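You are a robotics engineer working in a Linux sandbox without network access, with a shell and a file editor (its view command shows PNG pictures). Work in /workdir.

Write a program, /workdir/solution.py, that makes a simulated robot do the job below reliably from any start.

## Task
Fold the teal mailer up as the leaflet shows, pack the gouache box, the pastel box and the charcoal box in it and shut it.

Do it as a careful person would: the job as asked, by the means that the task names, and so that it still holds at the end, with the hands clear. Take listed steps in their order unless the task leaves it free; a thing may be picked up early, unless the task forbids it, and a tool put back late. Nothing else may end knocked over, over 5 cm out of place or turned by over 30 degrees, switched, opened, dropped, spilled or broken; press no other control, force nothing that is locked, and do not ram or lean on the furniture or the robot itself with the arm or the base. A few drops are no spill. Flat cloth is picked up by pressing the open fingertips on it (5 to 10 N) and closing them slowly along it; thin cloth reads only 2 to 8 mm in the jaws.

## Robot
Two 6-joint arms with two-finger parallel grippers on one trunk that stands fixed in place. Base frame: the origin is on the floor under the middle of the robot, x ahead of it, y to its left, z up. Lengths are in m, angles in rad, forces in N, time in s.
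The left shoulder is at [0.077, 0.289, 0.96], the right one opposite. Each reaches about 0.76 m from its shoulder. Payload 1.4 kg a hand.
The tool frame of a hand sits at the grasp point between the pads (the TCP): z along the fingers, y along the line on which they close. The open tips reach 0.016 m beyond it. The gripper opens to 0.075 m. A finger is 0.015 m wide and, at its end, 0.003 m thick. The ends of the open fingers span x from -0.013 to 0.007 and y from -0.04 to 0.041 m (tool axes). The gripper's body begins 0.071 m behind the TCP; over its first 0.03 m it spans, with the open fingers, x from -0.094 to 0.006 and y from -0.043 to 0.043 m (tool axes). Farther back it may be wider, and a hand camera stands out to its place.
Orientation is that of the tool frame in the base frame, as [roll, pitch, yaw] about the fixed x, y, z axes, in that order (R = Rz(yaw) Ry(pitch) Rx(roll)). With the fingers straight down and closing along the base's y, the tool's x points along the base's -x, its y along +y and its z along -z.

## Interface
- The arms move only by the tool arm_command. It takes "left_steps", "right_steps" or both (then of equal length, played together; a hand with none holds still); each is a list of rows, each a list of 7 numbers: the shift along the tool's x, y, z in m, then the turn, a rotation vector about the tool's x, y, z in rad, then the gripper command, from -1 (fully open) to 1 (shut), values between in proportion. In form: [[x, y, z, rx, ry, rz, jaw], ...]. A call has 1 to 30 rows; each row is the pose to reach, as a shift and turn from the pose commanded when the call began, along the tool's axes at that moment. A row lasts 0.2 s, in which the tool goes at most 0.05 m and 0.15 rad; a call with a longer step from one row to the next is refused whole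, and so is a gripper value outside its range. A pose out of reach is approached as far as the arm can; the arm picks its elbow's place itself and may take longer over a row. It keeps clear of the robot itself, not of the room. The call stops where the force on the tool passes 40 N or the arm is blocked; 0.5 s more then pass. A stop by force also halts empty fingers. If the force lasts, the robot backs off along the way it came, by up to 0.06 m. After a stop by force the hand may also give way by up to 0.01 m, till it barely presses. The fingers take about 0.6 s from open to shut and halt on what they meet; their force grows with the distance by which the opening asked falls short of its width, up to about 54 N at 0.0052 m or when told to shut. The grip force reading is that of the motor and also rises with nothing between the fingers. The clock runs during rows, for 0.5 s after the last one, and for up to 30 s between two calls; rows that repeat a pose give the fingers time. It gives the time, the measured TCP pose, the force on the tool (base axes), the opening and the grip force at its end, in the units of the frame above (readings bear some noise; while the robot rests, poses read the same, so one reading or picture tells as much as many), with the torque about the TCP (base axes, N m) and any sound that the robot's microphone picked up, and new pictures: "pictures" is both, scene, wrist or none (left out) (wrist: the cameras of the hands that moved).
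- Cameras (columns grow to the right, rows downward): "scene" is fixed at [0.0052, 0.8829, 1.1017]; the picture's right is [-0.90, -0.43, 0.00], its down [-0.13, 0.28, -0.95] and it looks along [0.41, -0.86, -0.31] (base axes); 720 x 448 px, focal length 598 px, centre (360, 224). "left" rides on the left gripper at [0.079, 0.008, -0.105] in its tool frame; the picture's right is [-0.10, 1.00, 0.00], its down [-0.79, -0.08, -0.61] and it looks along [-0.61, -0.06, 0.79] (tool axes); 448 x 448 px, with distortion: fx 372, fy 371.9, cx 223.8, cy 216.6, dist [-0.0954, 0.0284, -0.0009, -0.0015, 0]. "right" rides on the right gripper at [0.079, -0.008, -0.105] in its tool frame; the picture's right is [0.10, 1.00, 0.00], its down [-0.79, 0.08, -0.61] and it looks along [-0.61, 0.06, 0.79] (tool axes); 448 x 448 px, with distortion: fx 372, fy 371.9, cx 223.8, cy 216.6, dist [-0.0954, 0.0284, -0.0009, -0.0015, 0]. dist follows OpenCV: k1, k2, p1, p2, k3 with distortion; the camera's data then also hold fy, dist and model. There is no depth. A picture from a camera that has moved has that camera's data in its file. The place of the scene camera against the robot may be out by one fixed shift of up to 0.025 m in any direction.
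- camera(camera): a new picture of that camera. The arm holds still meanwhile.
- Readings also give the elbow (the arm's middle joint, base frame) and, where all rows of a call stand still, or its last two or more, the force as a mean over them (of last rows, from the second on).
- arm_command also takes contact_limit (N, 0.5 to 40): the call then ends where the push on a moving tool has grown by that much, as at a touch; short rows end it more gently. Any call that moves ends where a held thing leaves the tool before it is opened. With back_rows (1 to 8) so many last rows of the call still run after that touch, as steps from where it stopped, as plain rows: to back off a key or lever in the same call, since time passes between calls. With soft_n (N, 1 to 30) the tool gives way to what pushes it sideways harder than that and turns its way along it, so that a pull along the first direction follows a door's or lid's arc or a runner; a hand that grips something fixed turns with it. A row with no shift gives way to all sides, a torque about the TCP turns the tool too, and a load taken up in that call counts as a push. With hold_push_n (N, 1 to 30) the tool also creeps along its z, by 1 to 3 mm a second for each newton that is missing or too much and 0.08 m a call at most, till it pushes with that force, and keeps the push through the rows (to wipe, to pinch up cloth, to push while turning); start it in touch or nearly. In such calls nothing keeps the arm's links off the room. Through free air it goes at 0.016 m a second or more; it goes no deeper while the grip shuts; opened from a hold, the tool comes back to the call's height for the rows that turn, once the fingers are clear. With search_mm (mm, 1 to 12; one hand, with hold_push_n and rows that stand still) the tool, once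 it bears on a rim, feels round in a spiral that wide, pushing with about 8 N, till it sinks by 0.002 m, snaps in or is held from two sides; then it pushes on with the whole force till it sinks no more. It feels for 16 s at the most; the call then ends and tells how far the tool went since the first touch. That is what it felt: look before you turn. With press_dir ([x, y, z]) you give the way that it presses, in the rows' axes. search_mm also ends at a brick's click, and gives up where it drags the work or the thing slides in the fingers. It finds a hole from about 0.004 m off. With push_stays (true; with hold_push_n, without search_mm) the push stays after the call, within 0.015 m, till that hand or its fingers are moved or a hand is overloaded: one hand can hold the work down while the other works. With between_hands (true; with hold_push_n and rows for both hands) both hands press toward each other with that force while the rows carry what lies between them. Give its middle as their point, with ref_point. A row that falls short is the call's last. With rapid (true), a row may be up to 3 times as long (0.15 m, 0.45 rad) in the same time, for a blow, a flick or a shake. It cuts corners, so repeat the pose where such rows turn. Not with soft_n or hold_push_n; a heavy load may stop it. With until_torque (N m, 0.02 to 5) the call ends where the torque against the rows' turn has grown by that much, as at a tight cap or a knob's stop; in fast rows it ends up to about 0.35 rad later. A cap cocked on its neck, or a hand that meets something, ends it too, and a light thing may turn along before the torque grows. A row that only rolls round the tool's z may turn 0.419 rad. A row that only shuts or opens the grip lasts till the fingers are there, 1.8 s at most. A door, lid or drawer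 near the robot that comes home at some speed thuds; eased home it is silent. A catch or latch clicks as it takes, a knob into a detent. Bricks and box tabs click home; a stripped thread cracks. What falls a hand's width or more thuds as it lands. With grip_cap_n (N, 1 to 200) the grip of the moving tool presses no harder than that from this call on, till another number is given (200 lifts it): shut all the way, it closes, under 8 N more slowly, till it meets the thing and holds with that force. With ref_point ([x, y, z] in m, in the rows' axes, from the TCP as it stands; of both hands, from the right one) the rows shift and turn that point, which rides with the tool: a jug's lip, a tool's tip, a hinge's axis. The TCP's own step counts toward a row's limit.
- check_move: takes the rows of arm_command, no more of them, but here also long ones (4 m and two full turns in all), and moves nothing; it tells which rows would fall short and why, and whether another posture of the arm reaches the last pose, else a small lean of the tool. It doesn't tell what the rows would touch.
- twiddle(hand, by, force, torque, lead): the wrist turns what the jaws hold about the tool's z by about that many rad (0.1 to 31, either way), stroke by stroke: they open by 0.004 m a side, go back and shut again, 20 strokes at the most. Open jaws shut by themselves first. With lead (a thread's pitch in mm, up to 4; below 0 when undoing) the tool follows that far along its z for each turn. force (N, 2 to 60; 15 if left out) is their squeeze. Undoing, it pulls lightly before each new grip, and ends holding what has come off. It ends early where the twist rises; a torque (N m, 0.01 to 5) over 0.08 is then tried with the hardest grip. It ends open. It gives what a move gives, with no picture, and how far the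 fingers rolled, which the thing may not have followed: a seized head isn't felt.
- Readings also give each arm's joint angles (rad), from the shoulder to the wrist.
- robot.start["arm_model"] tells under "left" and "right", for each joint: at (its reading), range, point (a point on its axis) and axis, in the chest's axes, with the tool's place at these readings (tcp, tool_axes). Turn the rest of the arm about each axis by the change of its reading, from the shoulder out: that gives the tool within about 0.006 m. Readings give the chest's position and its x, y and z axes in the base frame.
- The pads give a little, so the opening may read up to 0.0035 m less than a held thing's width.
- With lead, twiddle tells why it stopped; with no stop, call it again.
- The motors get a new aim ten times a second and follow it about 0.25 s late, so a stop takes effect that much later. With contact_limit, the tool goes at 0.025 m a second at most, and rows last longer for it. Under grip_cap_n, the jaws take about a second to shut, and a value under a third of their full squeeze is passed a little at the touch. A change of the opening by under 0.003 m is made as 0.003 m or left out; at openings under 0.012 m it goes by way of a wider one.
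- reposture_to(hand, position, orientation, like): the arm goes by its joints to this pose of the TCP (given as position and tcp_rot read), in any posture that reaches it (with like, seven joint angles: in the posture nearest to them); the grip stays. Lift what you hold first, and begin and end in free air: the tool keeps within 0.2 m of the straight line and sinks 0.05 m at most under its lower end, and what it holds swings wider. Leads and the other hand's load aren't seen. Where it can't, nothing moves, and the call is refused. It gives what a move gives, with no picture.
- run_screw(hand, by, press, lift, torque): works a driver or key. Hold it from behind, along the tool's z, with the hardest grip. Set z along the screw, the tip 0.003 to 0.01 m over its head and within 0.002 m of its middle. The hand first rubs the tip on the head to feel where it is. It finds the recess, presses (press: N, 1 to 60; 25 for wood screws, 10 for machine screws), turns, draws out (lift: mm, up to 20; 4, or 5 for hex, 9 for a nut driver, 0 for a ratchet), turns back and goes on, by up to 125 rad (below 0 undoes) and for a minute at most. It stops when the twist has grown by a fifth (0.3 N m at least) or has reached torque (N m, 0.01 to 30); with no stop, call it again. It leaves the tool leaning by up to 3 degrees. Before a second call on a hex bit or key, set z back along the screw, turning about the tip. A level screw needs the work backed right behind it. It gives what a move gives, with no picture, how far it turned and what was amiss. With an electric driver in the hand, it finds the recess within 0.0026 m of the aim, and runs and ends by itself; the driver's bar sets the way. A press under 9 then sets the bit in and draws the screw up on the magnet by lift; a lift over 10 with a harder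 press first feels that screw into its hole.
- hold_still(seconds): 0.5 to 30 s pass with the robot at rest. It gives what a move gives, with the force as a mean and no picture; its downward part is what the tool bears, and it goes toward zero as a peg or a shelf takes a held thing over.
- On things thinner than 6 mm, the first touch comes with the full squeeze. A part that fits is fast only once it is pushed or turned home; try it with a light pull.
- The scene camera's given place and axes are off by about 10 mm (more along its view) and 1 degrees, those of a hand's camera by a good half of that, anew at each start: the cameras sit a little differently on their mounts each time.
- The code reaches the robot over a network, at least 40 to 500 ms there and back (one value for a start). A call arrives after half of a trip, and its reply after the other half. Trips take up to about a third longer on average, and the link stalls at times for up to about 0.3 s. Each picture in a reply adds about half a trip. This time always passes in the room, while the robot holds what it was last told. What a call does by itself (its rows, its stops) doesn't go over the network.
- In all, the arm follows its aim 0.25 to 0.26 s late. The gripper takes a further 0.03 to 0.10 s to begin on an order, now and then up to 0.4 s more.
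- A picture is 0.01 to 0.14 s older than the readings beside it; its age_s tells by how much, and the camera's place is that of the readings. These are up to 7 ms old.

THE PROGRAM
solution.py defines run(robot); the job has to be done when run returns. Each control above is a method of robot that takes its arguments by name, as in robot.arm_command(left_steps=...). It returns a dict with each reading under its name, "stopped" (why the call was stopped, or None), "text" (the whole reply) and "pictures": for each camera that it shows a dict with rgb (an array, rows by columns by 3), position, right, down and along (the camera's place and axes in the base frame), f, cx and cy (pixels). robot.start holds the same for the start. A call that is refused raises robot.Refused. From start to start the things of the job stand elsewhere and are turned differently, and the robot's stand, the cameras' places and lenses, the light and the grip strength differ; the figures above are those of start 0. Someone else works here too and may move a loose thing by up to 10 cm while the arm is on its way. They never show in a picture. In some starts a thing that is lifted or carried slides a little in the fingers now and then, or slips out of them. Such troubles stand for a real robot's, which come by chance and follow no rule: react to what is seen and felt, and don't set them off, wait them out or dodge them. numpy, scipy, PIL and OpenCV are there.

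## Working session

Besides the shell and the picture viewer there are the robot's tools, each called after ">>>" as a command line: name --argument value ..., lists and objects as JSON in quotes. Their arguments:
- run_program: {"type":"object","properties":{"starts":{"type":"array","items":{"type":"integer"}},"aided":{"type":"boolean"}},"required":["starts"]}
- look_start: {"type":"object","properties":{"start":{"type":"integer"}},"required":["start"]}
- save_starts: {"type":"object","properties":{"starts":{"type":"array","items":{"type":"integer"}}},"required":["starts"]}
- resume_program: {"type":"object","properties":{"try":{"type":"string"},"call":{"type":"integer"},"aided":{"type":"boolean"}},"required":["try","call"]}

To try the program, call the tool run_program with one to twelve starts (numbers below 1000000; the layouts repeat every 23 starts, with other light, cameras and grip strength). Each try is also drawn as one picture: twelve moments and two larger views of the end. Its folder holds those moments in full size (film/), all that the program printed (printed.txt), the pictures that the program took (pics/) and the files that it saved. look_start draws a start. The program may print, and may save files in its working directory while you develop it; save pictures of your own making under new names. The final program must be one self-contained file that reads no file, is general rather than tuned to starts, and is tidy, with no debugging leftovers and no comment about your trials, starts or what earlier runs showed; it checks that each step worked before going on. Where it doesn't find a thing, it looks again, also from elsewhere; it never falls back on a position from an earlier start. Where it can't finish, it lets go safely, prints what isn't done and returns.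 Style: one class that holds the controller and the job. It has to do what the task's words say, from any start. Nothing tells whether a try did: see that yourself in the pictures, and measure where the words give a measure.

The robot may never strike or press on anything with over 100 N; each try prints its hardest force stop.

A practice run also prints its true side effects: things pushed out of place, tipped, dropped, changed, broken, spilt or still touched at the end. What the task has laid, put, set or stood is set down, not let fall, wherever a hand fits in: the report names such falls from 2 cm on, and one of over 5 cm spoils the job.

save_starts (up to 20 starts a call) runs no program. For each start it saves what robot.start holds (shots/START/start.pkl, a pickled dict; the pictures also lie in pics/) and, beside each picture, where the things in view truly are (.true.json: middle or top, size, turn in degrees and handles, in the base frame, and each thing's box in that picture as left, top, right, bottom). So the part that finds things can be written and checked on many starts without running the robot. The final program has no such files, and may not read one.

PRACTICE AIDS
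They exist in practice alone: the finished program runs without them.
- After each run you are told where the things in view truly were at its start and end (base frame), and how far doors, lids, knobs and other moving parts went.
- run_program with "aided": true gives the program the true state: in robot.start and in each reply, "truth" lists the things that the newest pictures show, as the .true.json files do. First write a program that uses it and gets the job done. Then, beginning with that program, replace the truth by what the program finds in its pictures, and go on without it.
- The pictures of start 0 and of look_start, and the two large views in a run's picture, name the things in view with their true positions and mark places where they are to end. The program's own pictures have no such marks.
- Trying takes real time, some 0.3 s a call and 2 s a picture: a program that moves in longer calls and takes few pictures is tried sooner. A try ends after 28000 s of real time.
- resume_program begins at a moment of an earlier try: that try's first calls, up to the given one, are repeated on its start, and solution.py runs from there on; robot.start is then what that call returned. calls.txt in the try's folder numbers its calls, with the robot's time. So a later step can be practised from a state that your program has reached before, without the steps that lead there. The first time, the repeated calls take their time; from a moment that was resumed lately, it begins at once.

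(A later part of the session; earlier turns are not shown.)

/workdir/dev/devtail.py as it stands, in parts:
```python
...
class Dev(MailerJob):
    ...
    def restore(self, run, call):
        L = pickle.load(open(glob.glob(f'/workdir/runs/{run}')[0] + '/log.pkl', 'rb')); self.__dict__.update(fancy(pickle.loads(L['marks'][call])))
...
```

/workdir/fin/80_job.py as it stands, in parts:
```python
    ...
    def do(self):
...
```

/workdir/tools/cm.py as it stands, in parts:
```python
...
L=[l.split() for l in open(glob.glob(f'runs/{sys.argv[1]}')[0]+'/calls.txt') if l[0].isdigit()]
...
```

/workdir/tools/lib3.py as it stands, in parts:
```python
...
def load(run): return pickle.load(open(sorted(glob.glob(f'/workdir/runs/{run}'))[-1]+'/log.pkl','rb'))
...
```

```bash
cd /workdir && cat fin/60_plan.py fin/62_shift.py fin/42_push.py fin/57_room.py
```

```text
    # ------------------------------------------------------------ finding room

    def room_for(self, points, radii=0.0):
        """The least gap between balls and the things that are to stay where they are."""
        return np.min([(block_gap(block, points) - radii).min(-1) for block in (*self.room.values(), *self.parked)], 0)

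    def on_table(self, points):
        """How far points are within the table's edges."""
        return (self.table.half - np.abs((points - self.table.centre) @ self.table.axes))[..., :2].min(-1)

    def room_for_mailer(self, shape, places):
        origin, axes = placed(places)
        points = origin[:, None] + rim(shape) @ transposed(axes)
        gap = np.minimum(self.room_for(points), block_gap(PLATFORM, points).min(-1))
        return np.minimum(gap, self.on_table(points[:, :4]).min(-1) + 0.01)

    def room_for_arm(self, hand, k):
        """An arm's balls at keys, and its least room: to the things round it, and in its joints at 0.1 m a radian."""
        p, R, room = self.order(hand, k)
        balls, sent = (body_balls(hand, q, k.width) for q in (joints_at(hand, k)[0], solve_arm(hand, p, R)[0]))
        gap = np.minimum(self.room_for(balls[..., OUTER_BALLS, :], BODY_RADII[OUTER_BALLS]),
                         (block_gap(PLATFORM, sent[..., 60:-3, :]) - BODY_RADII[60:-3]).min(-1) - 0.014)
        return balls, np.minimum(gap, 0.1 * room)

    def room_for_stage(self, stage, places):
        """The least room that the mailer and the arms have in a stage, with the mailer at each of many places."""
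        room = self.room_for_mailer(stage.shape, places)
        for move in stage.moves:
            arms = {hand: [] for hand in HANDS}
            for hand, keys in move.items():
                for k in keys:
                    balls, gap = self.room_for_arm(hand, moved(k, *placed(places)))
                    for other in arms[OTHER[hand]]:
                        for a, b in ((balls, other), (other, balls)):
                            apart = least_gaps(a[:, -10:], BODY_RADII[-10:], b[:, 70:], BODY_RADII[70:])
                            gap = np.minimum(gap, apart.min(-1) - 0.022)
                    arms[hand].append(balls)
                    room = np.minimum(room, gap)
        return room

    def best_place(self, *names):
        """The place for the mailer with most room for a stage and, where that costs little, for the next ones."""
        random, best = np.random.default_rng(1), np.array([STAGES[names[0]].place])
        for count, spread in ((250, 1.0), (100, 0.4), (80, 0.15)):
            moves = random.normal(size=(count, 3)) * (0.035, 0.07, 14 * DEG) * spread
            places = np.r_[best, best[random.integers(len(best), size=count)] + moves]
            rooms = np.minimum([self.room_for_stage(STAGES[name], places) for name in names], AMPLE)
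            score = rooms[0] + 0.3 * rooms[1:].sum(0) - 0.01 * place_distance(places, STAGES[names[0]].place)
            best = places[np.argsort(-score)[:6]]
        return best[0]

    # ------------------------------------------------------------ moving the mailer

    def plan_pushes(self, goal):
        """Pushes that take the flat blank toward a place: for each the hand, its twist, its way and the blank's way."""
        grid, pushers = table_grid(0.015), [(hand, twist) for twist in (0, -70, 70) for hand in HANDS]
        reach = [np.minimum(self.room_for_arm(hand, pusher(hand, twist, grid))[1], self.on_table(grid)).astype(np.float32)
                 for hand, twist in pushers]
        least = min(self.room_for_mailer({}, self.x[None, PLACE])[0] - 0.006, 0.002)
        beam, best = [(0.0, self.x[PLACE], [])], (3 * place_distance(self.x[PLACE], goal), [])
        for _ in range(7):
            options = []
            for cost, place, plan in beam:
                places, tips = pushed(place)
                cells, rooms = (tips - grid[0, 0])[..., 1::-1] / 0.015, []
                for (hand, twist), room in zip(pushers, reach):
                    distance = from_base(hand, tips)[0]
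                    digs_in = (distance > 0.47) & (distance[:, 1:2] - distance[:, :1] > 0.01)
                    if twist:
                        digs_in |= (pusher(hand, twist, tips).R[..., 0] * unit(np.gradient(tips, axis=1))).sum(-1) > 0.45
                    rooms.append(np.where(digs_in, -1, np.minimum(sample(room, cells), AMPLE - 0.005 * bool(twist))))
                rooms = np.minimum.accumulate(rooms, 2)
                usable, room = rooms.max(0) > 0.008, np.full(tips.shape[:2], -1.0)
                room[usable] = self.room_for_mailer({}, places[usable])
                for n, m in np.argwhere(np.minimum.accumulate(room, 1)[:, 1:] > least) + (0, 1):
                    tight = max(0.015 - room[n, m], 0) + max(0.02 - rooms[:, n, m].max(), 0)
                    step = (*pushers[rooms[:, n, m].argmax()], tips[n, :m + 1], places[n, :m + 1])
                    options.append((cost + 0.035 + 0.3 * PUSH_STEPS[m] + 1.5 * tight, places[n, m], plan + [step]))
            beam = []
            for option in sorted(options, key=lambda option: option[0] + 1.5 * place_distance(option[1], goal))[:600]:
                if len(beam) < 14 and all(place_distance(option[1], other[1]) > 0.025 for other in beam):
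                    beam.append(option)
                    best = min(best, (option[0] + 3 * place_distance(option[1], goal), option[2]), key=lambda pair: pair[0])
            beam = [option for option in beam if option[0] + 0.04 < best[0]]
        return best[1]

    def push(self, hand, twist, tips, places):
        """Pushes the flat blank by its rim, and looks where it got to."""
        self.park(OTHER[hand])
        start = pusher(hand, twist, tips[0])
        self.travel(hand, shifted(start, 0, 0, 40))
        self.move(hand, shifted(start, 0, 0, 8))
        self.move(hand, pressing(start, 3), speed=0.03)
        self.move(hand, *(pusher(hand, twist, tip, 3) for tip in tips[1:]), speed=0.08)
        self.move(hand, shifted(self.where(hand), 0, 0, 50))
        way = np.linalg.norm(tips[-1] - tips[0])
        self.x[PLACE] = places[-1]
        self.doubt(0.005 + 0.12 * way, 2 + 45 * way)
        self.look(hand, 1)

    def plan_carry(self, hand, held, shape, start, goal):
        """Places that the mailer passes on the roomiest way to a goal, held at a key."""
        line = np.linspace(start, goal, 4 + int(place_distance(start, goal) / 0.012))
        offsets = np.stack(np.meshgrid(np.arange(-6, 5), np.arange(-6, 11), 0), -1).reshape(-1, 3) * 0.018
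        strides = np.linalg.norm(offsets[:, None] - offsets, axis=-1)
        strides, home = np.where(strides < 0.03, strides, np.inf), np.linalg.norm(offsets, axis=1).argmin()
        costs, before = strides[home], []
        for place in line[1:-1]:
            room = np.minimum(self.room_for_mailer(shape, place + offsets),
                              self.room_for_arm(hand, moved(held, *placed(place + offsets)))[1] + 0.01)
            onward = (costs + 0.3 * np.exp(-np.maximum(room, -0.1) / 0.008))[:, None] + strides
            costs, before = onward.min(0), [onward.argmin(0)] + before
        cells = [home]
        for best in before:
            cells.append(best[cells[-1]])
        return line + offsets[[home] + cells[::-1]]

    def carry(self, hand, goal, lift):
        """Moves the mailer with the hand that holds it, whose camera tells if it slips; the other one looks at the end."""
        held, width, seen, slipped = self.in_mailer(self.aim[hand]), self.width(hand), None, False
        way = self.plan_carry(hand, held, self.x[ANGLES], self.x[PLACE], goal)
        self.park(OTHER[hand])
        for leg in (way[:1], *np.array_split(way[1:], math.ceil(len(way) / 4))):
            self.move(hand, *(moved(shifted(held, 0, 0, lift), *placed(place)) for place in leg), speed=0.07, spin=0.4)
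            teal, self.x[PLACE] = self.snap(hand).teal > 0.3, leg[-1]
            slipped = seen is not None and (self.change(teal, seen) > 0.13 or abs(self.width(hand) - width) > 1.5 * MM)
            seen = teal
            if slipped:
                break
        self.move(hand, moved(held, *placed(self.x[PLACE])), speed=0.03)
        self.doubt(0.008, 4, 2)
        if not slipped:
            self.look(OTHER[hand])
        now = self.in_mailer(self.aim[hand])
        if slipped or np.linalg.norm(now.tip - held.tip) > 0.015 or np.linalg.norm(turn_vector(now.R.T @ held.R)) > 0.15:
            self.let_go(hand)
            self.doubt(0.03 if slipped else 0.005, 10 if slipped else 3, 5)
            self.look(OTHER[hand])

    def change(self, teal, seen):
        return (teal ^ seen).sum() / max((teal | seen).sum(), 1)

    def has_room(self, name):
        """Whether the mailer lies well enough for a stage."""
        here, there = self.room_for_stage(STAGES[name], np.array([self.x[PLACE], self.places[name]]))
        return here > min(0.012, there - 0.006)

def push_options():
    """Where a fingertip may push the flat blank's rim: points, outward normals, and the blank's twist per metre."""
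    middle, gyration, options = np.array([0, 0.052, 0]), 0.14, []
    spots = ((40, -125.5, -90), (80, -125.5, -90), (105, -123.5, -90), (149, -88, 0), (200, -55, -90), (238, -31, 0),
             (238, 31, 0), (200, 55, 90), (149, 88, 0), (144, 195, 0), (118, 222, 71), (82, 265, 0), (40, 300.5, 90),
             (5, 300.5, 90))
    for u, v, facing in spots:
        for s in (1, -1):
            point, normal = np.array([s * u, v, 0]) * MM, Rz(facing * DEG)[:, 0] * (s, 1, 1)
            for slant in (-0.25, 0, 0.25):
                force = -Rz(slant) @ normal
                spin = np.cross(point - middle, force) / gyration ** 2
                way = np.linalg.norm(force + np.cross(spin, point - middle))
                options.append((point, normal, (force - np.cross(spin, middle) + spin) / way))
    return map(np.array, zip(*options))


PUSH_POINTS, PUSH_NORMALS, PUSH_TWISTS = push_options()
PUSH_STEPS = np.arange(0, 0.151, 0.015)


def pushed(place):
    """For each push and each length of it: where the blank gets to from a place, and where the fingertip is then."""
    angle = PUSH_TWISTS[:, 2:] * PUSH_STEPS
    chord = PUSH_STEPS * np.sinc(angle / (2 * math.pi))
    shift = (about(2, place[2] + angle / 2) @ (PUSH_TWISTS * (1, 1, 0))[:, None, :, None])[..., 0] * chord[..., None]
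    places = place + shift + angle[..., None] * UP
    origins, axes = placed(places)
    touch = PUSH_POINTS[:, None] + PUSH_NORMALS[:, None] * np.where(PUSH_STEPS > 0, 0.001, 0.018)[:, None]
    return places, origins + (axes @ touch[..., None])[..., 0]


def from_base(hand, points):
    """The distance of points from the foot of an arm, and their bearing in degrees."""
    x, y = points[..., 0] - BASE_X, points[..., 1] - SIDE[hand] * BASE_Y
    return np.hypot(x, y), np.degrees(np.arctan2(y, x))


def pusher(hand, twist, tips, newtons=0):
    """The shut fingers on the table, leaning as the reach asks and twisted about themselves by so many degrees."""
    distance, bearing = from_base(hand, tips)
    lean = np.interp(distance, (0.2, 0.3, 0.44, 0.52, 0.7), (-15, 2, 2, 22, 46))
    return key(tips / MM, hand_axes(bearing, lean) @ Rz(twist * DEG), force=-newtons * UP)


# How a box is taken: the hand's lean and roll (degrees), its offset along the box and its opening (mm).
Grasp = namedtuple("Grasp", "lean roll along opening")


def box_key(place, level, grasp, grip=False):
    """The key across a box that lies at a place, `level` mm above the table."""
    origin, axes = placed(place)
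    R = hand_axes(np.degrees(place[..., 2]), grasp.lean, grasp.roll)
    return key(origin / MM + axes @ np.array([grasp.along, 0, level + 5]), R, grasp.opening, grip=grip)


def box_outline(name):
    """Points round the foot of a box, in its own axes."""
    length, width, _ = BOXES[name][0]
    return np.array([(a * length, b * width, 0) for a in (-0.5, -0.25, 0, 0.25, 0.5) for b in (-0.5, 0.5)]) * MM


def swept(points):
    """Search trees of points, for boxes that lie one, two and three high; what passes over them is farther off."""
    return [cKDTree(np.c_[points[:, :2], np.maximum(points[:, 2] - TABLE_Z - top, 0)]) for top in (0.027, 0.044, 0.061)]


def leeway(name, places, busy, level=0, measure=np.min):
    """How far a box at each of some places is from the points that will be swept."""
    origins, axes = placed(places)
    outlines = (origins[:, None] + box_outline(name) @ transposed(axes)) * (1, 1, 0)
    return measure(np.minimum(busy[min(round(level / 17), 2)].query(outlines)[0], 0.06), 1)


    def find_leaflet(self, views):
        """The middle of the leaflet's foot and its turn, from its teal drawings."""
        marks, weights = leaflet_marks()
        step, slices = 0.01, {}
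        for height in set(marks[:, 2]):
            found = [self.rectify(view, view.teal, table_grid(step, TABLE_Z + height)) for view in views]
            count = sum(seen for _, seen in found)
            slices[height] = sum(seen * np.clip(teal, 0, 0.3) for teal, seen in found) / (count + 0.3)
        best, grid = (-1.0, None), table_grid(step)
        for yaw in np.arange(-170, -9, 4) * DEG:
            cells = np.round(marks @ Rz(yaw).T / step).astype(int)
            score = sum(w * np.roll(slices[z], -cell[:2], (0, 1)) for w, z, cell in zip(weights, marks[:, 2], cells))
            score = score * (grid @ Rz(yaw)[:, 1] > LEAFLET_TO_EDGE + 0.08)
            at = np.unravel_index(score.argmax(), score.shape)
            best = max(best, (score[at], (*grid[at][:2], yaw)))
        trials = np.array(best[1]) + np.random.default_rng(1).normal(size=(600, 3)) * (0.01, 0.01, 0.04)
        points = np.c_[trials[:, :2], np.full(len(trials), TABLE_Z)][:, None] + marks @ about(2, -trials[:, 2])
        found = [self.rectify(view, view.teal, points) for view in views]
        teal = sum(seen * np.clip(teal, 0, 0.3) for teal, seen in found) / (sum(seen for _, seen in found) + 0.3)
        if best[0] < 0.06:
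            raise RuntimeError("the leaflet is not to be seen")
        return trials[np.argsort(teal @ weights)[-25:]].mean(0)

    def map_room(self, views, margin):
        """Finds the leaflet, the table's edges, the parapet round it and the things on its far part."""
        x, y, yaw = self.find_leaflet(views)
        foot, axes, step = np.array([x, y, TABLE_Z]), Rz(yaw), 5 * MM
        a, b = np.meshgrid(np.arange(-1.0, 0.5, step), np.arange(0.02 - LEAFLET_TO_EDGE, -0.02, step), indexing="ij")
        grid = foot + np.stack([a, b, np.full_like(a, 0.01)], -1) @ axes.T
        found = [self.rectify(view, opponents(view.rgb)[..., 1:], grid) for view in views]
        colour = np.ma.median(np.ma.array([c for c, _ in found], mask=[np.dstack([~s, ~s]) for _, s in found]), 0)
        colour = (colour - np.ma.median(colour[np.abs(a) < 0.2], 0)).filled(0)
        warmth = np.median(colour.sum(2), 1)
        rise = np.convolve(warmth, [1] * 6 + [-1] * 6, "same")
        end = a[np.where((a[:, 0] > LEAFLET_WIDTH / 2 - 0.03) & (a[:, 0] < 0.42), rise, -9).argmax(), 0]
        origin, mailer_axes = self.mailer()
        blank = np.min([panel_gap(name, (grid - origin) @ mailer_axes) for name in PANELS], 0) < 0.025 + margin
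        gaudy = (np.linalg.norm(colour, axis=2) > 0.3) & ~blank & (grid[..., 0] > PLATFORM.half[0] + 0.04)
        gaudy = cv2.erode((gaudy & (grid[..., 1] > origin[1])).astype(np.uint8), np.ones((3, 3)))
        others = a[gaudy > 0].max() + 0.012 if gaudy.any() else a.min()

        def block(low, high):
            low, high = np.array(low) - margin, np.array(high) + margin
            return Block(foot + axes @ (low + high) / 2, axes, (high - low) / 2)

        tilted, half = axes @ Rx(-LEAFLET_LEAN), np.array([LEAFLET_WIDTH, 0.1, LEAFLET_HEIGHT]) / 2
        self.table = block((others, -LEAFLET_TO_EDGE, 0), (end, 0.22, 0))
        self.room = {"leaflet": Block(foot + tilted @ (half * (0, 1, 1)), tilted, half + margin + 0.005),
                     "stand": block((-half[0], 0.1, -0.1), (half[0], 0.3, 0.14)),
                     "back parapet": block((-2, 0.2, -1), (1, 1, PARAPET_TOP - TABLE_Z)),
                     "end parapet": block((end, -2, -1), (1, 1, PARAPET_TOP - TABLE_Z)),
                     "lip": block((end - PARAPET_LIP, -2, PARAPET_TOP - TABLE_Z - 0.04), (1, 1, PARAPET_TOP - TABLE_Z)),
                     "other things": block((-2, -LEAFLET_TO_EDGE, -0.1), (others, 0.03, 0.028))}

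    def match_box(self, view, name, around, reach, yaws, step, height):
        """The best likeness, and the place and turn that give it, of a box within reach of a point."""
        distance = np.linalg.norm(view.place - (*around, TABLE_Z))
        image = opponents(cv2.GaussianBlur(view.rgb, (0, 0), max(0.4 * step, 0.7 * MM) * view.focal[0] / distance))
        template, best = box_template(name, step), (0.0, (*around, 0.0))
        counts = np.array(template.shape[:2]) + 2 * int(reach / step)
        flat = np.stack(np.meshgrid(*[(np.arange(n) - (n - 1) / 2) * step for n in counts], [0.0], indexing="ij"), -1)
        for yaw in yaws:
            grid = (*around, TABLE_Z + height) + flat[:, :, 0] @ Rz(yaw).T
            score = likeness(*self.rectify(view, image, grid), template, max(2, round(4 * MM / step)))
            at = np.unravel_index(score.argmax(), score.shape)
            middle = (grid[at] + grid[at[0] + template.shape[0] - 1, at[1] + template.shape[1] - 1]) / 2
            best = max(best, (score[at], (*middle[:2], yaw)))
        return best

    def see_box(self, view, name, around, reach, level=0.0):
        """Searches a picture for a box, coarsely and then finely."""
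        height = level + BOXES[name][0][2] * MM
        score, place = self.match_box(view, name, around, reach, np.arange(0, 360, 6) * DEG, 2.5 * MM, height)
        if score > 0.3:
            yaws = place[2] + np.arange(-6, 6.1, 1.5) * DEG
            score, place = self.match_box(view, name, place[:2], 9 * MM, yaws, 1 * MM, height)
        return score, np.array(place)

    def find_boxes(self, views, names):
        """Looks for boxes all over the part of the table that each picture shows."""
        grid, sightings = table_grid(0.02), {name: [] for name in names}
        for view in sorted(views, key=lambda view: view.place[1]):
            seen = self.rectify(view, view.light, grid)[1] & (block_gap(self.table, grid) < 0.02)
            seen &= np.linalg.norm(grid - view.place, axis=-1) < 0.62
            if seen.sum() > 20:
                centre, reach = cv2.minEnclosingCircle(grid[seen][:, :2].astype(np.float32))
                for name in (name for name in names if all(score < 0.78 for score, _ in sightings[name])):
                    score, place = self.see_box(view, name, centre, reach)
                    if block_gap(self.table, box_block(name, place).centre) < 0.03:
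                        sightings[name].append((score, place))
        return sightings
```

```bash
cd /workdir && cat dev/devtail.py dev/f2.py; cat tools/cm.py tools/bad.py
```

```text
# ======================================================== development only
import pickle, traceback, sys, glob, time
np.set_printoptions(precision=3, suppress=True, linewidth=200)
TRUE_NAME = {n: (n + ' wall' if n.split()[-1] in ('front', 'back', 'outer', 'inner') else n.replace('top', 'wall top')) for n in CREASES}
TRUE_NAME.update({'tuck': 'tuck flap', 'left wing': 'left lid wing', 'right wing': 'right lid wing'})
SHORT = {n: ''.join(w[0] for w in n.split()) if ' ' in n else n[0].upper() for n in CREASES}
def plain(v):
    if isinstance(v, (Key, Block)): return ('@' + type(v).__name__, *v)
    if isinstance(v, dict): return {k: plain(x) for k, x in v.items()}
    if isinstance(v, list): return [plain(x) for x in v]
    return v
def fancy(v):
    if isinstance(v, tuple) and v and isinstance(v[0], str) and v[0][0] == '@': return globals()[v[0][1:]](*v[1:])
    if isinstance(v, dict): return {k: fancy(x) for k, x in v.items()}
    if isinstance(v, list): return [fancy(x) for x in v]
    return v
def print(*a): DEV.say('!!', *a)
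class Dev(MailerJob):
    TRUST = False
    def __init__(self, robot):
        global DEV
        DEV = self
        self.calls, self.truth, self.fresh, self.log, self.looks, self.marks, self.t0, self.gauge, self.shown, self.seenat = 0, {}, [], [], [], {}, time.time(), None, {}, {}
        self.out = open('log.txt', 'w')
        super().__init__(robot); self.note(robot.start)
    def say(self, *a): self.out.write(' '.join(map(str, a)) + '\n'); self.out.flush()
    def note(self, r):
        self.fresh = [t['name'].replace('teal mailer ', '') for t in r.get('truth', [])]
        for n, t in zip(self.fresh, r.get('truth', [])):
            if n in self.truth and n.split()[-1] in ('box', 'mailer') and math.dist(t['centre'], self.truth[n]['centre']) > .02 and n.split()[0] not in getattr(self, 'step', '') and not (n == 'teal mailer' and getattr(self, 'step', '')[:4] in ('push', 'carr')): self.say('   JUMP', n, self.calls, np.round(np.subtract(t['centre'], self.truth[n]['centre']) / MM))
        self.truth.update(zip(self.fresh, r.get('truth', []))); self.seenat.update({n: self.calls for n in self.fresh})
        if r.get('heard'): self.say('   heard', r['heard'], self.calls)
        if r.get('stopped'): self.say('   stop', self.calls, r['stopped'][11:].split(';')[0][:90])
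    def call(self, control, **kw):
        r = super().call(control, **kw); self.calls += 1; self.note(r); return r
    def snap(self, hand):
        v = super().snap(hand); pic = dict(self.reply['pictures'][hand]); pic['rgb'] = cv2.imencode('.png', np.asarray(pic['rgb']))[1]
        self.log.append(dict(call=self.calls, hand=hand, picture=pic, p=v.p, R=v.R, opening=v.opening, other=v.other_arm)); v.n = len(self.log) - 1
        return v
    def true_place(self, name='teal mailer'):
        t = self.truth[name]; p = np.array([*t['centre'][:2], t['yaw'] * DEG])
        if self.gauge is None: return p
        a, b = self.gauge; q = b + Rz(b[2] - a[2]) @ (p - a)
        return np.r_[q[:2], wrap(q[2] + 1.) - 1.]
    def true_angles(self):
        return {n: self.truth[TRUE_NAME[n]]['now'] for n in CREASES if TRUE_NAME[n] in self.truth}
    def get_bearings(self):
        super().get_bearings()
        if self.truth:
            self.gauge = (self.true_place(), self.x[PLACE].copy())
            self.say('boxes', {n: ((p - self.true_place(n + ' box'))[:2] / MM).round() for n, p in self.boxes.items() if n + ' box' in self.truth})
    def look(self, hand, least=2):
        n0, x0, P0, c0 = len(self.log), self.x.copy(), self.P.copy(), self.calls
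        super().look(hand, least); f = lambda v: ','.join(f'{x:.0f}' for x in v)
        s = f'   look {len(self.looks)} {hand[0]}{len(self.log) - n0} m{self.ratio:.2f} c{self.cover:.2f} @{f(self.x[PLACE] / (MM, MM, DEG))}'
        entry = dict(views=list(range(n0, len(self.log))), x0=x0, P0=P0, x=self.x.copy(), P=self.P.astype(np.float32), step=getattr(self, 'step', ''))
        if self.truth:
            self.call('camera', camera='scene'); p, A = self.true_place(), self.true_angles(); t = self.truth['teal mailer']
            entry.update(place=p, angles=A, stale=[n for n in A if self.seenat[TRUE_NAME[n]] <= c0], tilt=t['tilt'])
            d = self.x[PLACE] - p; s += f' err {f((d[0] / MM, d[1] / MM, wrap(d[2]) / DEG))}' + (f' tilt{t["tilt"]}' if t['tilt'] else '')
            for n, a in A.items():
                if abs(a - self.shown.get(n, 0)) > 2.5 or abs(a - self.angle(n)) > 4:
                    s += f' {SHORT[n]}={a:.0f}' + ('?' if n in entry['stale'] else '') + (f'({self.angle(n):.0f})' if abs(a - self.angle(n)) > 2 else ''); self.shown[n] = a
            bad = np.linalg.norm(d[:2]) > .006 or abs(wrap(d[2])) > 3 * DEG or any(abs(a - self.angle(n)) > 10 for n, a in A.items() if n not in entry['stale'] and n.split()[-1] not in ('top', 'inner'))
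            if bad: s += ' BAD'
            if self.TRUST is True or (self.TRUST and bad):
                self.x[ARM['left']], self.x[ARM['right']] = x0[ARM['left']], x0[ARM['right']]; self.P = P0.copy()
                self.assume(PLACE, p, (.001, .001, .005)); self.assume(np.arange(POSE.start + 2, POSE.start + 5), 0, 1e-4)
                self.expect({n: a for n, a in A.items() if n not in entry['stale']}, 1)
                self.expect({n: x0[ANGLE[n]] / DEG for n in entry['stale']}, 3)
        else:
            for n in CREASES:
                if abs(self.angle(n) - self.shown.get(n, 0)) > 3: s += f' {SHORT[n]}={self.angle(n):.0f}'; self.shown[n] = self.angle(n)
        self.looks.append(entry); self.say(s)
    def evidence(self, views, found):
        r = super().evidence(views, found); self.ratio, self.cover, self.nexp = *r, len(found.expected); return r
    def glance(self, hand):
        try: super().glance(hand)
        finally: self.say(f'   glance #{len(self.log) - 1} n{self.nexp} m{self.ratio:.2f} c{self.cover:.2f}')
    def sight_box(self, name, view, reach):
        ok = super().sight_box(name, view, reach); e = ''
        if ok and name + ' box' in self.fresh: d = self.boxes[name] - self.true_place(name + ' box'); e = f'err {d[0] / MM:.0f},{d[1] / MM:.0f},{wrap(2 * d[2]) / 2 / DEG:.0f}'
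        self.say(f'   {name} #{view.n} s{self.last_score:.2f}', e); return ok
    def change(self, *a):
        r = super().change(*a); self.out.write(f' ~{r:.2f}'); return r
    def see_box(self, *a, **kw):
        r = super().see_box(*a, **kw); self.last_score = r[0]; return r
    def until(self, what, done, step, tries=4):
        def marked():
            self.mark(); step()
        return super().until(what, done, marked, tries)
    def mark(self):
        d = {k: v for k, v in self.__dict__.items() if k not in ('robot', 'log', 'looks', 'marks', 'out', 't0', 'reply', 'last_view')}
        d['reply'] = {k: v for k, v in self.reply.items() if k != 'pictures'}
        d['last_view'] = {h: SimpleNamespace(**{k: x for k, x in vars(v).items() if k not in ('rgb', 'light', 'tint', 'teal', 'hidden')}) for h, v in self.last_view.items()}
        self.marks[self.calls] = pickle.dumps(plain(d)); self.say(f'#{self.calls}')
    def restore(self, run, call):
        L = pickle.load(open(glob.glob(f'/workdir/runs/{run}')[0] + '/log.pkl', 'rb')); self.__dict__.update(fancy(pickle.loads(L['marks'][call])))
    def tips(self, tag, *hands):
        o, Q = self.mailer(); f = lambda v: ','.join(f'{x:.0f}' for x in v); s = f'      {tag} #{self.calls}'
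        for h in hands:
            k = self.where(h); s += f' {h[0]}:{f((k.tip - o) @ Q / MM)} lag {f((self.aim[h].tip - k.tip) @ Q / MM)} w{k.width / MM:.1f}'
        if self.truth:
            self.call('camera', camera='scene'); d = self.true_place() - self.x[PLACE]; s += f' | {f(d @ Q / (MM, MM, DEG))} t{self.truth["teal mailer"]["tilt"]}'
            for n, a in self.true_angles().items():
                if abs(a - self.shown.get(n, 0)) > 2: s += f' {SHORT[n]}={a:.0f}'; self.shown[n] = a
            s += ' [{front:.1f} {back:.1f}]'.format(**self.true_angles())
        self.say(s)
    VERBOSE = False
    def move(self, hand, *keys, **kw):
        self.depth = getattr(self, 'depth', 0) + 1
        try: super().move(hand, *keys, **kw)
        finally: self.depth -= 1
        if self.VERBOSE and not self.depth: self.tips('', hand)
    def save(self):
        pickle.dump(dict(views=self.log, looks=self.looks, marks=self.marks, x=self.x, P=self.P, truth=self.truth), open('log.pkl', 'wb'))
def traced(name):
    inner = getattr(Dev, name)
    def outer(self, *a, **kw):
        self.step = name + ' ' + ' '.join(str(x) for x in a if isinstance(x, (str, bool, int))); self.say(' ', self.step); return inner(self, *a, **kw)
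    setattr(Dev, name, outer)
for _n in 'push carry pinch_up raise_walls take_hold fold_ears lean_lid fold_side wipe_again press_side fold_wing fold_tuck shut move_box draw_near survey'.split(): traced(_n)
def run(robot):
    c = Dev(robot)
    try: exp(c)
    except Exception: c.say(traceback.format_exc()[-900:])
    if c.truth: c.say('END', ' '.join(f'{SHORT[n]}={a:.0f}' for n, a in c.true_angles().items()))
    c.say('calls', c.calls, 'robot time', c.reply['time'], 'real', round(time.time() - c.t0), 'done:', c.finished[-1:]); c.save()
def exp(c):
    c.get_bearings(); c.do()
import sys,glob
L=[l.split() for l in open(glob.glob(f'runs/{sys.argv[1]}')[0]+'/calls.txt') if l[0].isdigit()]
D=[l for l in L if l[3]!='check_move']
if len(sys.argv)>3:
    a,b=map(int,sys.argv[2:4]); print(' '.join(f'{n}:{D[n-1][3][:3]}{float(D[n-1][1])-float(D[n-2][1]):.1f}' for n in range(a,b)))
else: print(D[int(sys.argv[2])-1][0])
import sys,glob
for d in sorted(glob.glob(f'/workdir/runs/{sys.argv[1]}_start*')):
    L=open(d+'/log.txt').read().split('\n'); print('==',d[-12:],L[-2][:90])
    step='';mark=''
    for l in L:
        if l.startswith('#'): mark=l
        elif l.startswith('  ') and not l.startswith('   '): step=l.strip()
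        if 'BAD' in l or 'JUMP' in l or l.startswith('!!') or 'Error' in l: print(' ',mark,step,'|',l.strip()[:int(sys.argv[2]) if sys.argv[2:] else 130])
```

```bash
cd /workdir && ./go 072_start17 361 False "c.VERBOSE = True; c.fold_side('right'); c.press_side('right')"; tail -32 runs/072_start17/log.txt | cut -c1-170
```

```text
628
  fold_side right
   look 15 r2 m0.40 c0.91 @464,81,-113 err 2,-4,-1 tilt1 lbe=106(86) ro=68?(51) rt=59(30) ri=6(40) rbe=86?(90) BAD
#479
  fold_side right
   JUMP teal mailer 500 [-18. -10.  -3.]
   look 16 r5 m0.50 c0.91 @469,83,-115 err 1,-2,-0 tilt1 B=82 lbe=110(86) ro=51 rt=59(75) ri=6(-11) rbe=84(90) BAD
#511
  fold_side right
   look 17 r2 m0.46 c0.92 @470,86,-116 err -1,-3,-0 tilt1 lbe=114(86) rt=59(64) ri=22(18) rbe=84?(90) BAD
#538
  fold_side right
!! right side wall: the right hand cannot reach its aim
   look 18 r2 m0.59 c0.94 @472,96,-117 err 0,-2,1 B=79 lbe=86? ri=12(10) rbe=84(90)
Traceback (most recent call last):
  File "solution.py", line 2466, in run
    try: exp(c)
         ~~~^^^
  File "solution.py", line 2471, in exp
    c.get_bearings(); c.do()
                      ~~~~^^
  File "solution.py", line 2331, in do
    self.until(f"{side} side wall", lambda: self.side_stands(side) and self.locked[side], lambda: self.work_on_side(side), 8)
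    ~~~~~~~~~~^^^^^^^^^^^^^^^^^^^^^^^^^^^^^^^^^^^^^^^^^^^^^^^^^^^^^^^^^^^^^^^^^^^^^^^^^^^^^^^^^^^^^^^^^^^^^^^^^^^^^^^^^^^^^^^
  File "solution.py", line 2432, in until
    return super().until(what, done, marked, tries)
           ~~~~~~~~~~~~~^^^^^^^^^^^^^^^^^^^^^^^^^^^
  File "solution.py", line 2261, in until
    raise RuntimeError(f"{what}: it does not come right")
RuntimeError: right side wall: it does not come right

END F=88 B=79 L=-17 T=11 lo=0 lt=-0 li=-0 lfe=88 lbe=86 lw=0 ro=52 rt=59 ri=12 rfe=89 rbe=84 rw=0
calls 562 robot time 1129.6 real 1217 done: ['left ears']
```

```bash
cd /workdir && cat > go2 <<'EOF'
#!/bin/bash
# ./go2 TRUST "code" RUN:MARK ... : one build for several resumes; picks the mark by the robot's clock
T=$1; C=$2; shift 2; L=""
for p in "$@"; do L="$L('${p%:*}', ${p#*:}),"; echo -n "$p -> "; python3 /workdir/tools/cm.py ${p%:*} ${p#*:}; done
cat > /workdir/dev/fr.py <<EOT
def exp(c):
    now = c.robot.start['time']
    def when(run, call): return abs(pickle.loads(pickle.load(open(glob.glob(f'/workdir/runs/{run}')[0] + '/log.pkl', 'rb'))['marks'][call])['reply']['time'] - now)
    c.restore(*min([$L], key=lambda p: when(*p))); c.TRUST = $T
    ${C:-c.do()}
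EOT
/workdir/mk2 dev/fr.py
EOF
chmod +x go2; ./go2 False "c.VERBOSE = True; c.fold_side('right'); c.press_side('right')" 072_start17:361 072_start4:358 072_start18:373; grep -n -A3 -E '^#(361|358|373)$' runs/072_start{17,4,18}/log.txt | cut -c1-200
```

```text
072_start17:361 -> 628
072_start4:358 -> 624
072_start18:373 -> 663
runs/072_start17/log.txt:58:#361
runs/072_start17/log.txt-59-  fold_side right
runs/072_start17/log.txt-60-   look 12 r2 m0.28 c0.91 @456,72,-106 err 1,-4,1 B=89 lbe=95(86) ro=62?(45) rt=54(81) ri=6(104) rbe=87?(90)
runs/072_start17/log.txt-61-#395
--
runs/072_start4/log.txt:62:#358
runs/072_start4/log.txt-63-  fold_side right
runs/072_start4/log.txt-64-   look 12 r3 m0.55 c0.93 @450,66,-104 err 1,1,-0 B=88 lbe=92(86) ro=5 rt=91(58) ri=-0(39)
runs/072_start4/log.txt-65-#395
--
runs/072_start18/log.txt:65:#373
runs/072_start18/log.txt-66-  fold_side right
runs/072_start18/log.txt-67-   look 13 r3 m0.47 c0.91 @446,102,-103 err -2,-0,0 B=88(90) lbe=92(83) ro=6? rt=88? ri=4(93) rbe=82(91)
runs/072_start18/log.txt-68-#409
```

>>> resume_program --try "072_start17" --call 628 --aided true

```text
start 17: the program ran to its end; ended at 835 s after 120 calls; force stops 0; side effects: gift box left back ear is still touched; picture: runs/073_start17/film.png
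truly, at the start (base frame, m): teal mailer middle [0.431, -0.035, 0.742], turned -56.0 degrees; gouache box middle [0.548, -0.27, 0.751], turned 109.0 degrees; teal mailer inside top [0.434, -0.032, 0.743], turned -56.0 degrees; pastel box middle [0.363, -0.328, 0.748], turned 59.0 degrees; charcoal box middle [0.461, -0.34, 0.748], turned -101.0 degrees; teal mailer left front ear middle [0.287, 0.015, 0.741], turned to 0.0 degrees (shut 90.0, open 0.0); teal mailer left outer wall middle [0.357, 0.075, 0.742], turned to -0.0 degrees (shut 90.0, open 0.0); teal mailer left wall top middle [0.337, 0.106, 0.742], turned to -0.0 degrees (shut 90.0, open 0.0); teal mailer left inner wall middle [0.316, 0.136, 0.742], turned to -0.0 degrees (shut 90.0, open 0.0); teal mailer front wall middle [0.354, -0.086, 0.741], turned to 0.0 degrees (shut 90.0, open 0.0); teal mailer left back ear middle [0.439, 0.117, 0.742], turned to 0.0 degrees (shut 90.0, open 0.0); teal mailer right front ear middle [0.423, -0.186, 0.741], turned to -0.0 degrees (shut 90.0, open 0.0); teal mailer back wall middle [0.508, 0.017, 0.742], turned to -0.0 degrees (shut 90.0, open 0.0); teal mailer right inner wall middle [0.545, -0.205, 0.741], turned to -0.0 degrees (shut 90.0, open 0.0); teal mailer right wall top middle [0.525, -0.175, 0.742], turned to -0.0 degrees (shut 90.0, open 0.0); teal mailer right outer wall middle [0.504, -0.144, 0.742], turned to 0.0 degrees (shut 90.0, open 0.0)
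truly, at the end (base frame, m): teal mailer middle [0.461, 0.062, 0.742], turned -101.0 degrees; gouache box middle [0.53, -0.376, 0.748], turned -102.0 degrees; teal mailer inside top [0.465, 0.061, 0.743], turned -101.0 degrees; pastel box middle [0.352, -0.419, 0.748], turned -2.0 degrees; charcoal box middle [0.461, -0.34, 0.748], turned -101.0 degrees; teal mailer left back ear middle [0.512, 0.149, 0.774], turned to 88.6 degrees (shut 90.0, open 0.0); teal mailer left front ear middle [0.446, 0.162, 0.774], turned to 88.7 degrees (shut 90.0, open 0.0); teal mailer left outer wall middle [0.486, 0.191, 0.742], turned to 0.2 degrees (shut 90.0, open 0.0); teal mailer left wall top middle [0.493, 0.227, 0.742], turned to 0.2 degrees (shut 90.0, open 0.0); teal mailer left lid wing middle [0.559, 0.157, 0.863], turned to 0.4 degrees (shut 90.0, open 0.0); teal mailer back wall middle [0.52, 0.051, 0.775], turned to 89.0 degrees (shut 90.0, open 0.0); teal mailer left inner wall middle [0.499, 0.263, 0.742], turned to -0.0 degrees (shut 90.0, open 0.0); teal mailer right lid wing middle [0.518, -0.063, 0.863], turned to 0.3 degrees (shut 90.0, open 0.0); teal mailer right wall top middle [0.444, -0.032, 0.808], turned to 93.9 degrees (shut 90.0, open 0.0); teal mailer front wall middle [0.403, 0.073, 0.775], turned to 88.8 degrees (shut 90.0, open 0.0); teal mailer lid middle [0.539, 0.047, 0.863], turned to -17.6 degrees (shut 90.0, open 0.0)
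truly, parts that move: teal mailer left front ear turns from 90 (shut) to 0 (open) degrees: 0 at the start, -27.8 to 153.5 on the way, 88.7 at the end; teal mailer left outer wall turns from 90 (shut) to 0 (open) degrees: -0 at the start, -0.9 to 5.1 on the way, 0.2 at the end; teal mailer left wall top turns from 90 (shut) to 0 (open) degrees: -0 at the start, -0.1 to 0.2 on the way, 0.2 at the end; teal mailer left inner wall turns from 90 (shut) to 0 (open) degrees: -0 at the start, -0 to -0 on the way, -0 at the end; teal mailer front wall turns from 90 (shut) to 0 (open) degrees: 0 at the start, -0.1 to 148 on the way, 88.8 at the end; teal mailer left back ear turns from 90 (shut) to 0 (open) degrees: 0 at the start, -14.9 to 147.6 on the way, 88.6 at the end; teal mailer right front ear turns from 90 (shut) to 0 (open) degrees: -0 at the start, -27.8 to 153.1 on the way, 89.5 at the end; teal mailer back wall turns from 90 (shut) to 0 (open) degrees: -0 at the start, -0.1 to 143.2 on the way, 89 at the end
```

```bash
cd /workdir && cut -c1-170 runs/073_start17/log.txt
```

```text
  fold_side right
       #363 r:262,-5,21 lag 1,-0,-1 w0.0 | -1,-0,-0 t0 [88.9 92.3]
       #365 r:262,-6,10 lag 0,1,-1 w0.0 | -1,-0,-0 t0 [88.9 92.3]
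       #367 l:-101,23,34 lag 2,-3,-0 w2.2 | -2,-1,-0 t5 lo=5 [88.8 92.2]
       #369 r:216,-8,13 lag -2,3,3 w0.0 | -5,-1,-0 t5 [88.8 92.2]
       #371 l:-98,19,30 lag 4,1,3 w2.2 | -5,-1,-0 t0 lo=1 ro=4 rt=8 ri=8 [88.8 92.2]
       #373 r:208,-6,42 lag -3,1,3 w0.0 | -4,0,-0 t0 ro=11 rt=14 ri=12 [88.8 91.8]
       #375 r:196,-7,62 lag -1,2,2 w25.0 | -3,0,-0 t0 ro=23 rt=21 ri=15 [88.8 91.3]
       #377 r:178,-6,80 lag 2,1,-3 w45.4 | -3,0,-0 t0 ro=45 rt=17 ri=11 [88.8 91.4]
       #379 r:142,-4,95 lag 1,-1,-1 w45.4 | -3,0,-0 t0 ro=65 rbe=88 [88.8 91.4]
       #381 r:104,-1,103 lag -0,-4,-5 w45.4 | -3,0,-0 t0 ro=84 rt=14 ri=9 [88.8 91.4]
       #383 r:99,-5,84 lag 3,0,-2 w39.8 | -3,0,-0 t0 lbe=92 ro=90 [88.8 91.4]
       #385 r:98,-5,75 lag -2,0,-0 w39.8 | -3,0,-0 t0 rt=20 ri=11 [88.8 91.4]
       #387 l:-98,28,35 lag 2,-5,-3 w2.2 | -4,1,-1 t0 [88.8 91.4]
       #389 r:91,-5,69 lag -0,0,-3 w44.2 | -5,1,-1 t0 rt=40 ri=14 [88.8 91.4]
       #391 r:89,-4,57 lag 1,-1,-2 w47.2 | -5,1,-1 t0 rt=76 [88.8 91.4]
       #393 r:88,-1,50 lag 1,-4,-3 w47.2 | -5,1,-1 t0 rt=99 [88.8 91.4]
       #395 r:79,-0,45 lag 10,-5,-7 w44.3 | -5,1,-1 t0 ri=20 [88.8 91.4]
       #397 r:84,1,33 lag 7,-6,-3 w35.6 | -4,1,-0 t0 B=89 ri=48 [88.8 89.1]
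       #399 r:79,-2,24 lag 5,-3,-2 w31.9 | -4,1,-0 t0 ri=53 [88.8 89.0]
       #401 r:78,-5,12 lag 5,-0,1 w38.0 | -4,1,-0 t0 [88.8 89.0]
   stop 403 row 2 (right hand): the held thing left the tool
       #404 r:88,-4,15 lag 5,-1,0 w14.5 | -5,1,-0 t0 rt=72 ri=103 [88.8 89.0]
       #406 r:92,-4,14 lag 3,-1,1 w8.5 | -4,1,-1 t0 ri=111 [88.8 89.0]
       #408 r:93,-5,12 lag 1,-0,-5 w9.2 | -4,1,-1 t0 rt=78 ri=103 [88.8 89.0]
       #410 r:94,-2,10 lag -1,-3,-0 w16.2 | -4,1,-0 t0 [88.8 89.0]
       #412 r:95,-3,21 lag -2,-2,4 w16.2 | -3,2,-0 t0 rt=80 ri=99 [88.8 89.0]
   heard click, click 414
       #414 r:94,-4,22 lag 1,-1,3 w9.0 | -2,3,-0 t0 [88.8 89.0]
       #416 r:94,-5,20 lag 0,0,-13 w8.9 | -2,2,-0 t0 [88.8 89.0]
       #418 r:94,-5,15 lag -1,0,-5 w15.8 | -2,3,-0 t0 [88.8 89.0]
       #420 r:97,-5,97 lag -2,0,3 w29.9 | -2,3,-0 t0 [88.8 89.0]
   look 0 r2 m0.45 c0.92 @457,69,-104 err -2,-1,1 lbe=92(86) rt=81(89) ri=98(88)
  press_side right
       #428 r:81,-4,78 lag 1,-0,-2 w0.0 | -1,1,0 t0 [88.7 89.0]
   stop 430 row 8 (right hand): the arm was blocked
   stop 431 row 3 (right hand): the arm was blocked
       #432 r:87,-11,62 lag -5,7,8 w0.0 | 2,3,1 t0 rt=94 ri=86 [88.7 89.0]
       #434 r:88,-8,87 lag -6,4,13 w0.0 | 4,4,1 t0 lbe=90 [88.7 89.0]
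   look 1 r2 m0.53 c0.94 @461,64,-101 err -0,-0,0 ri=86(90)
END F=89 B=89 L=-18 T=10 lo=0 lt=0 li=-0 lfe=89 lbe=89 lw=0 ro=90 rt=94 ri=86 rfe=90 rbe=90 rw=0
calls 440 robot time 833.5 real 120 done: ['left ears']
```

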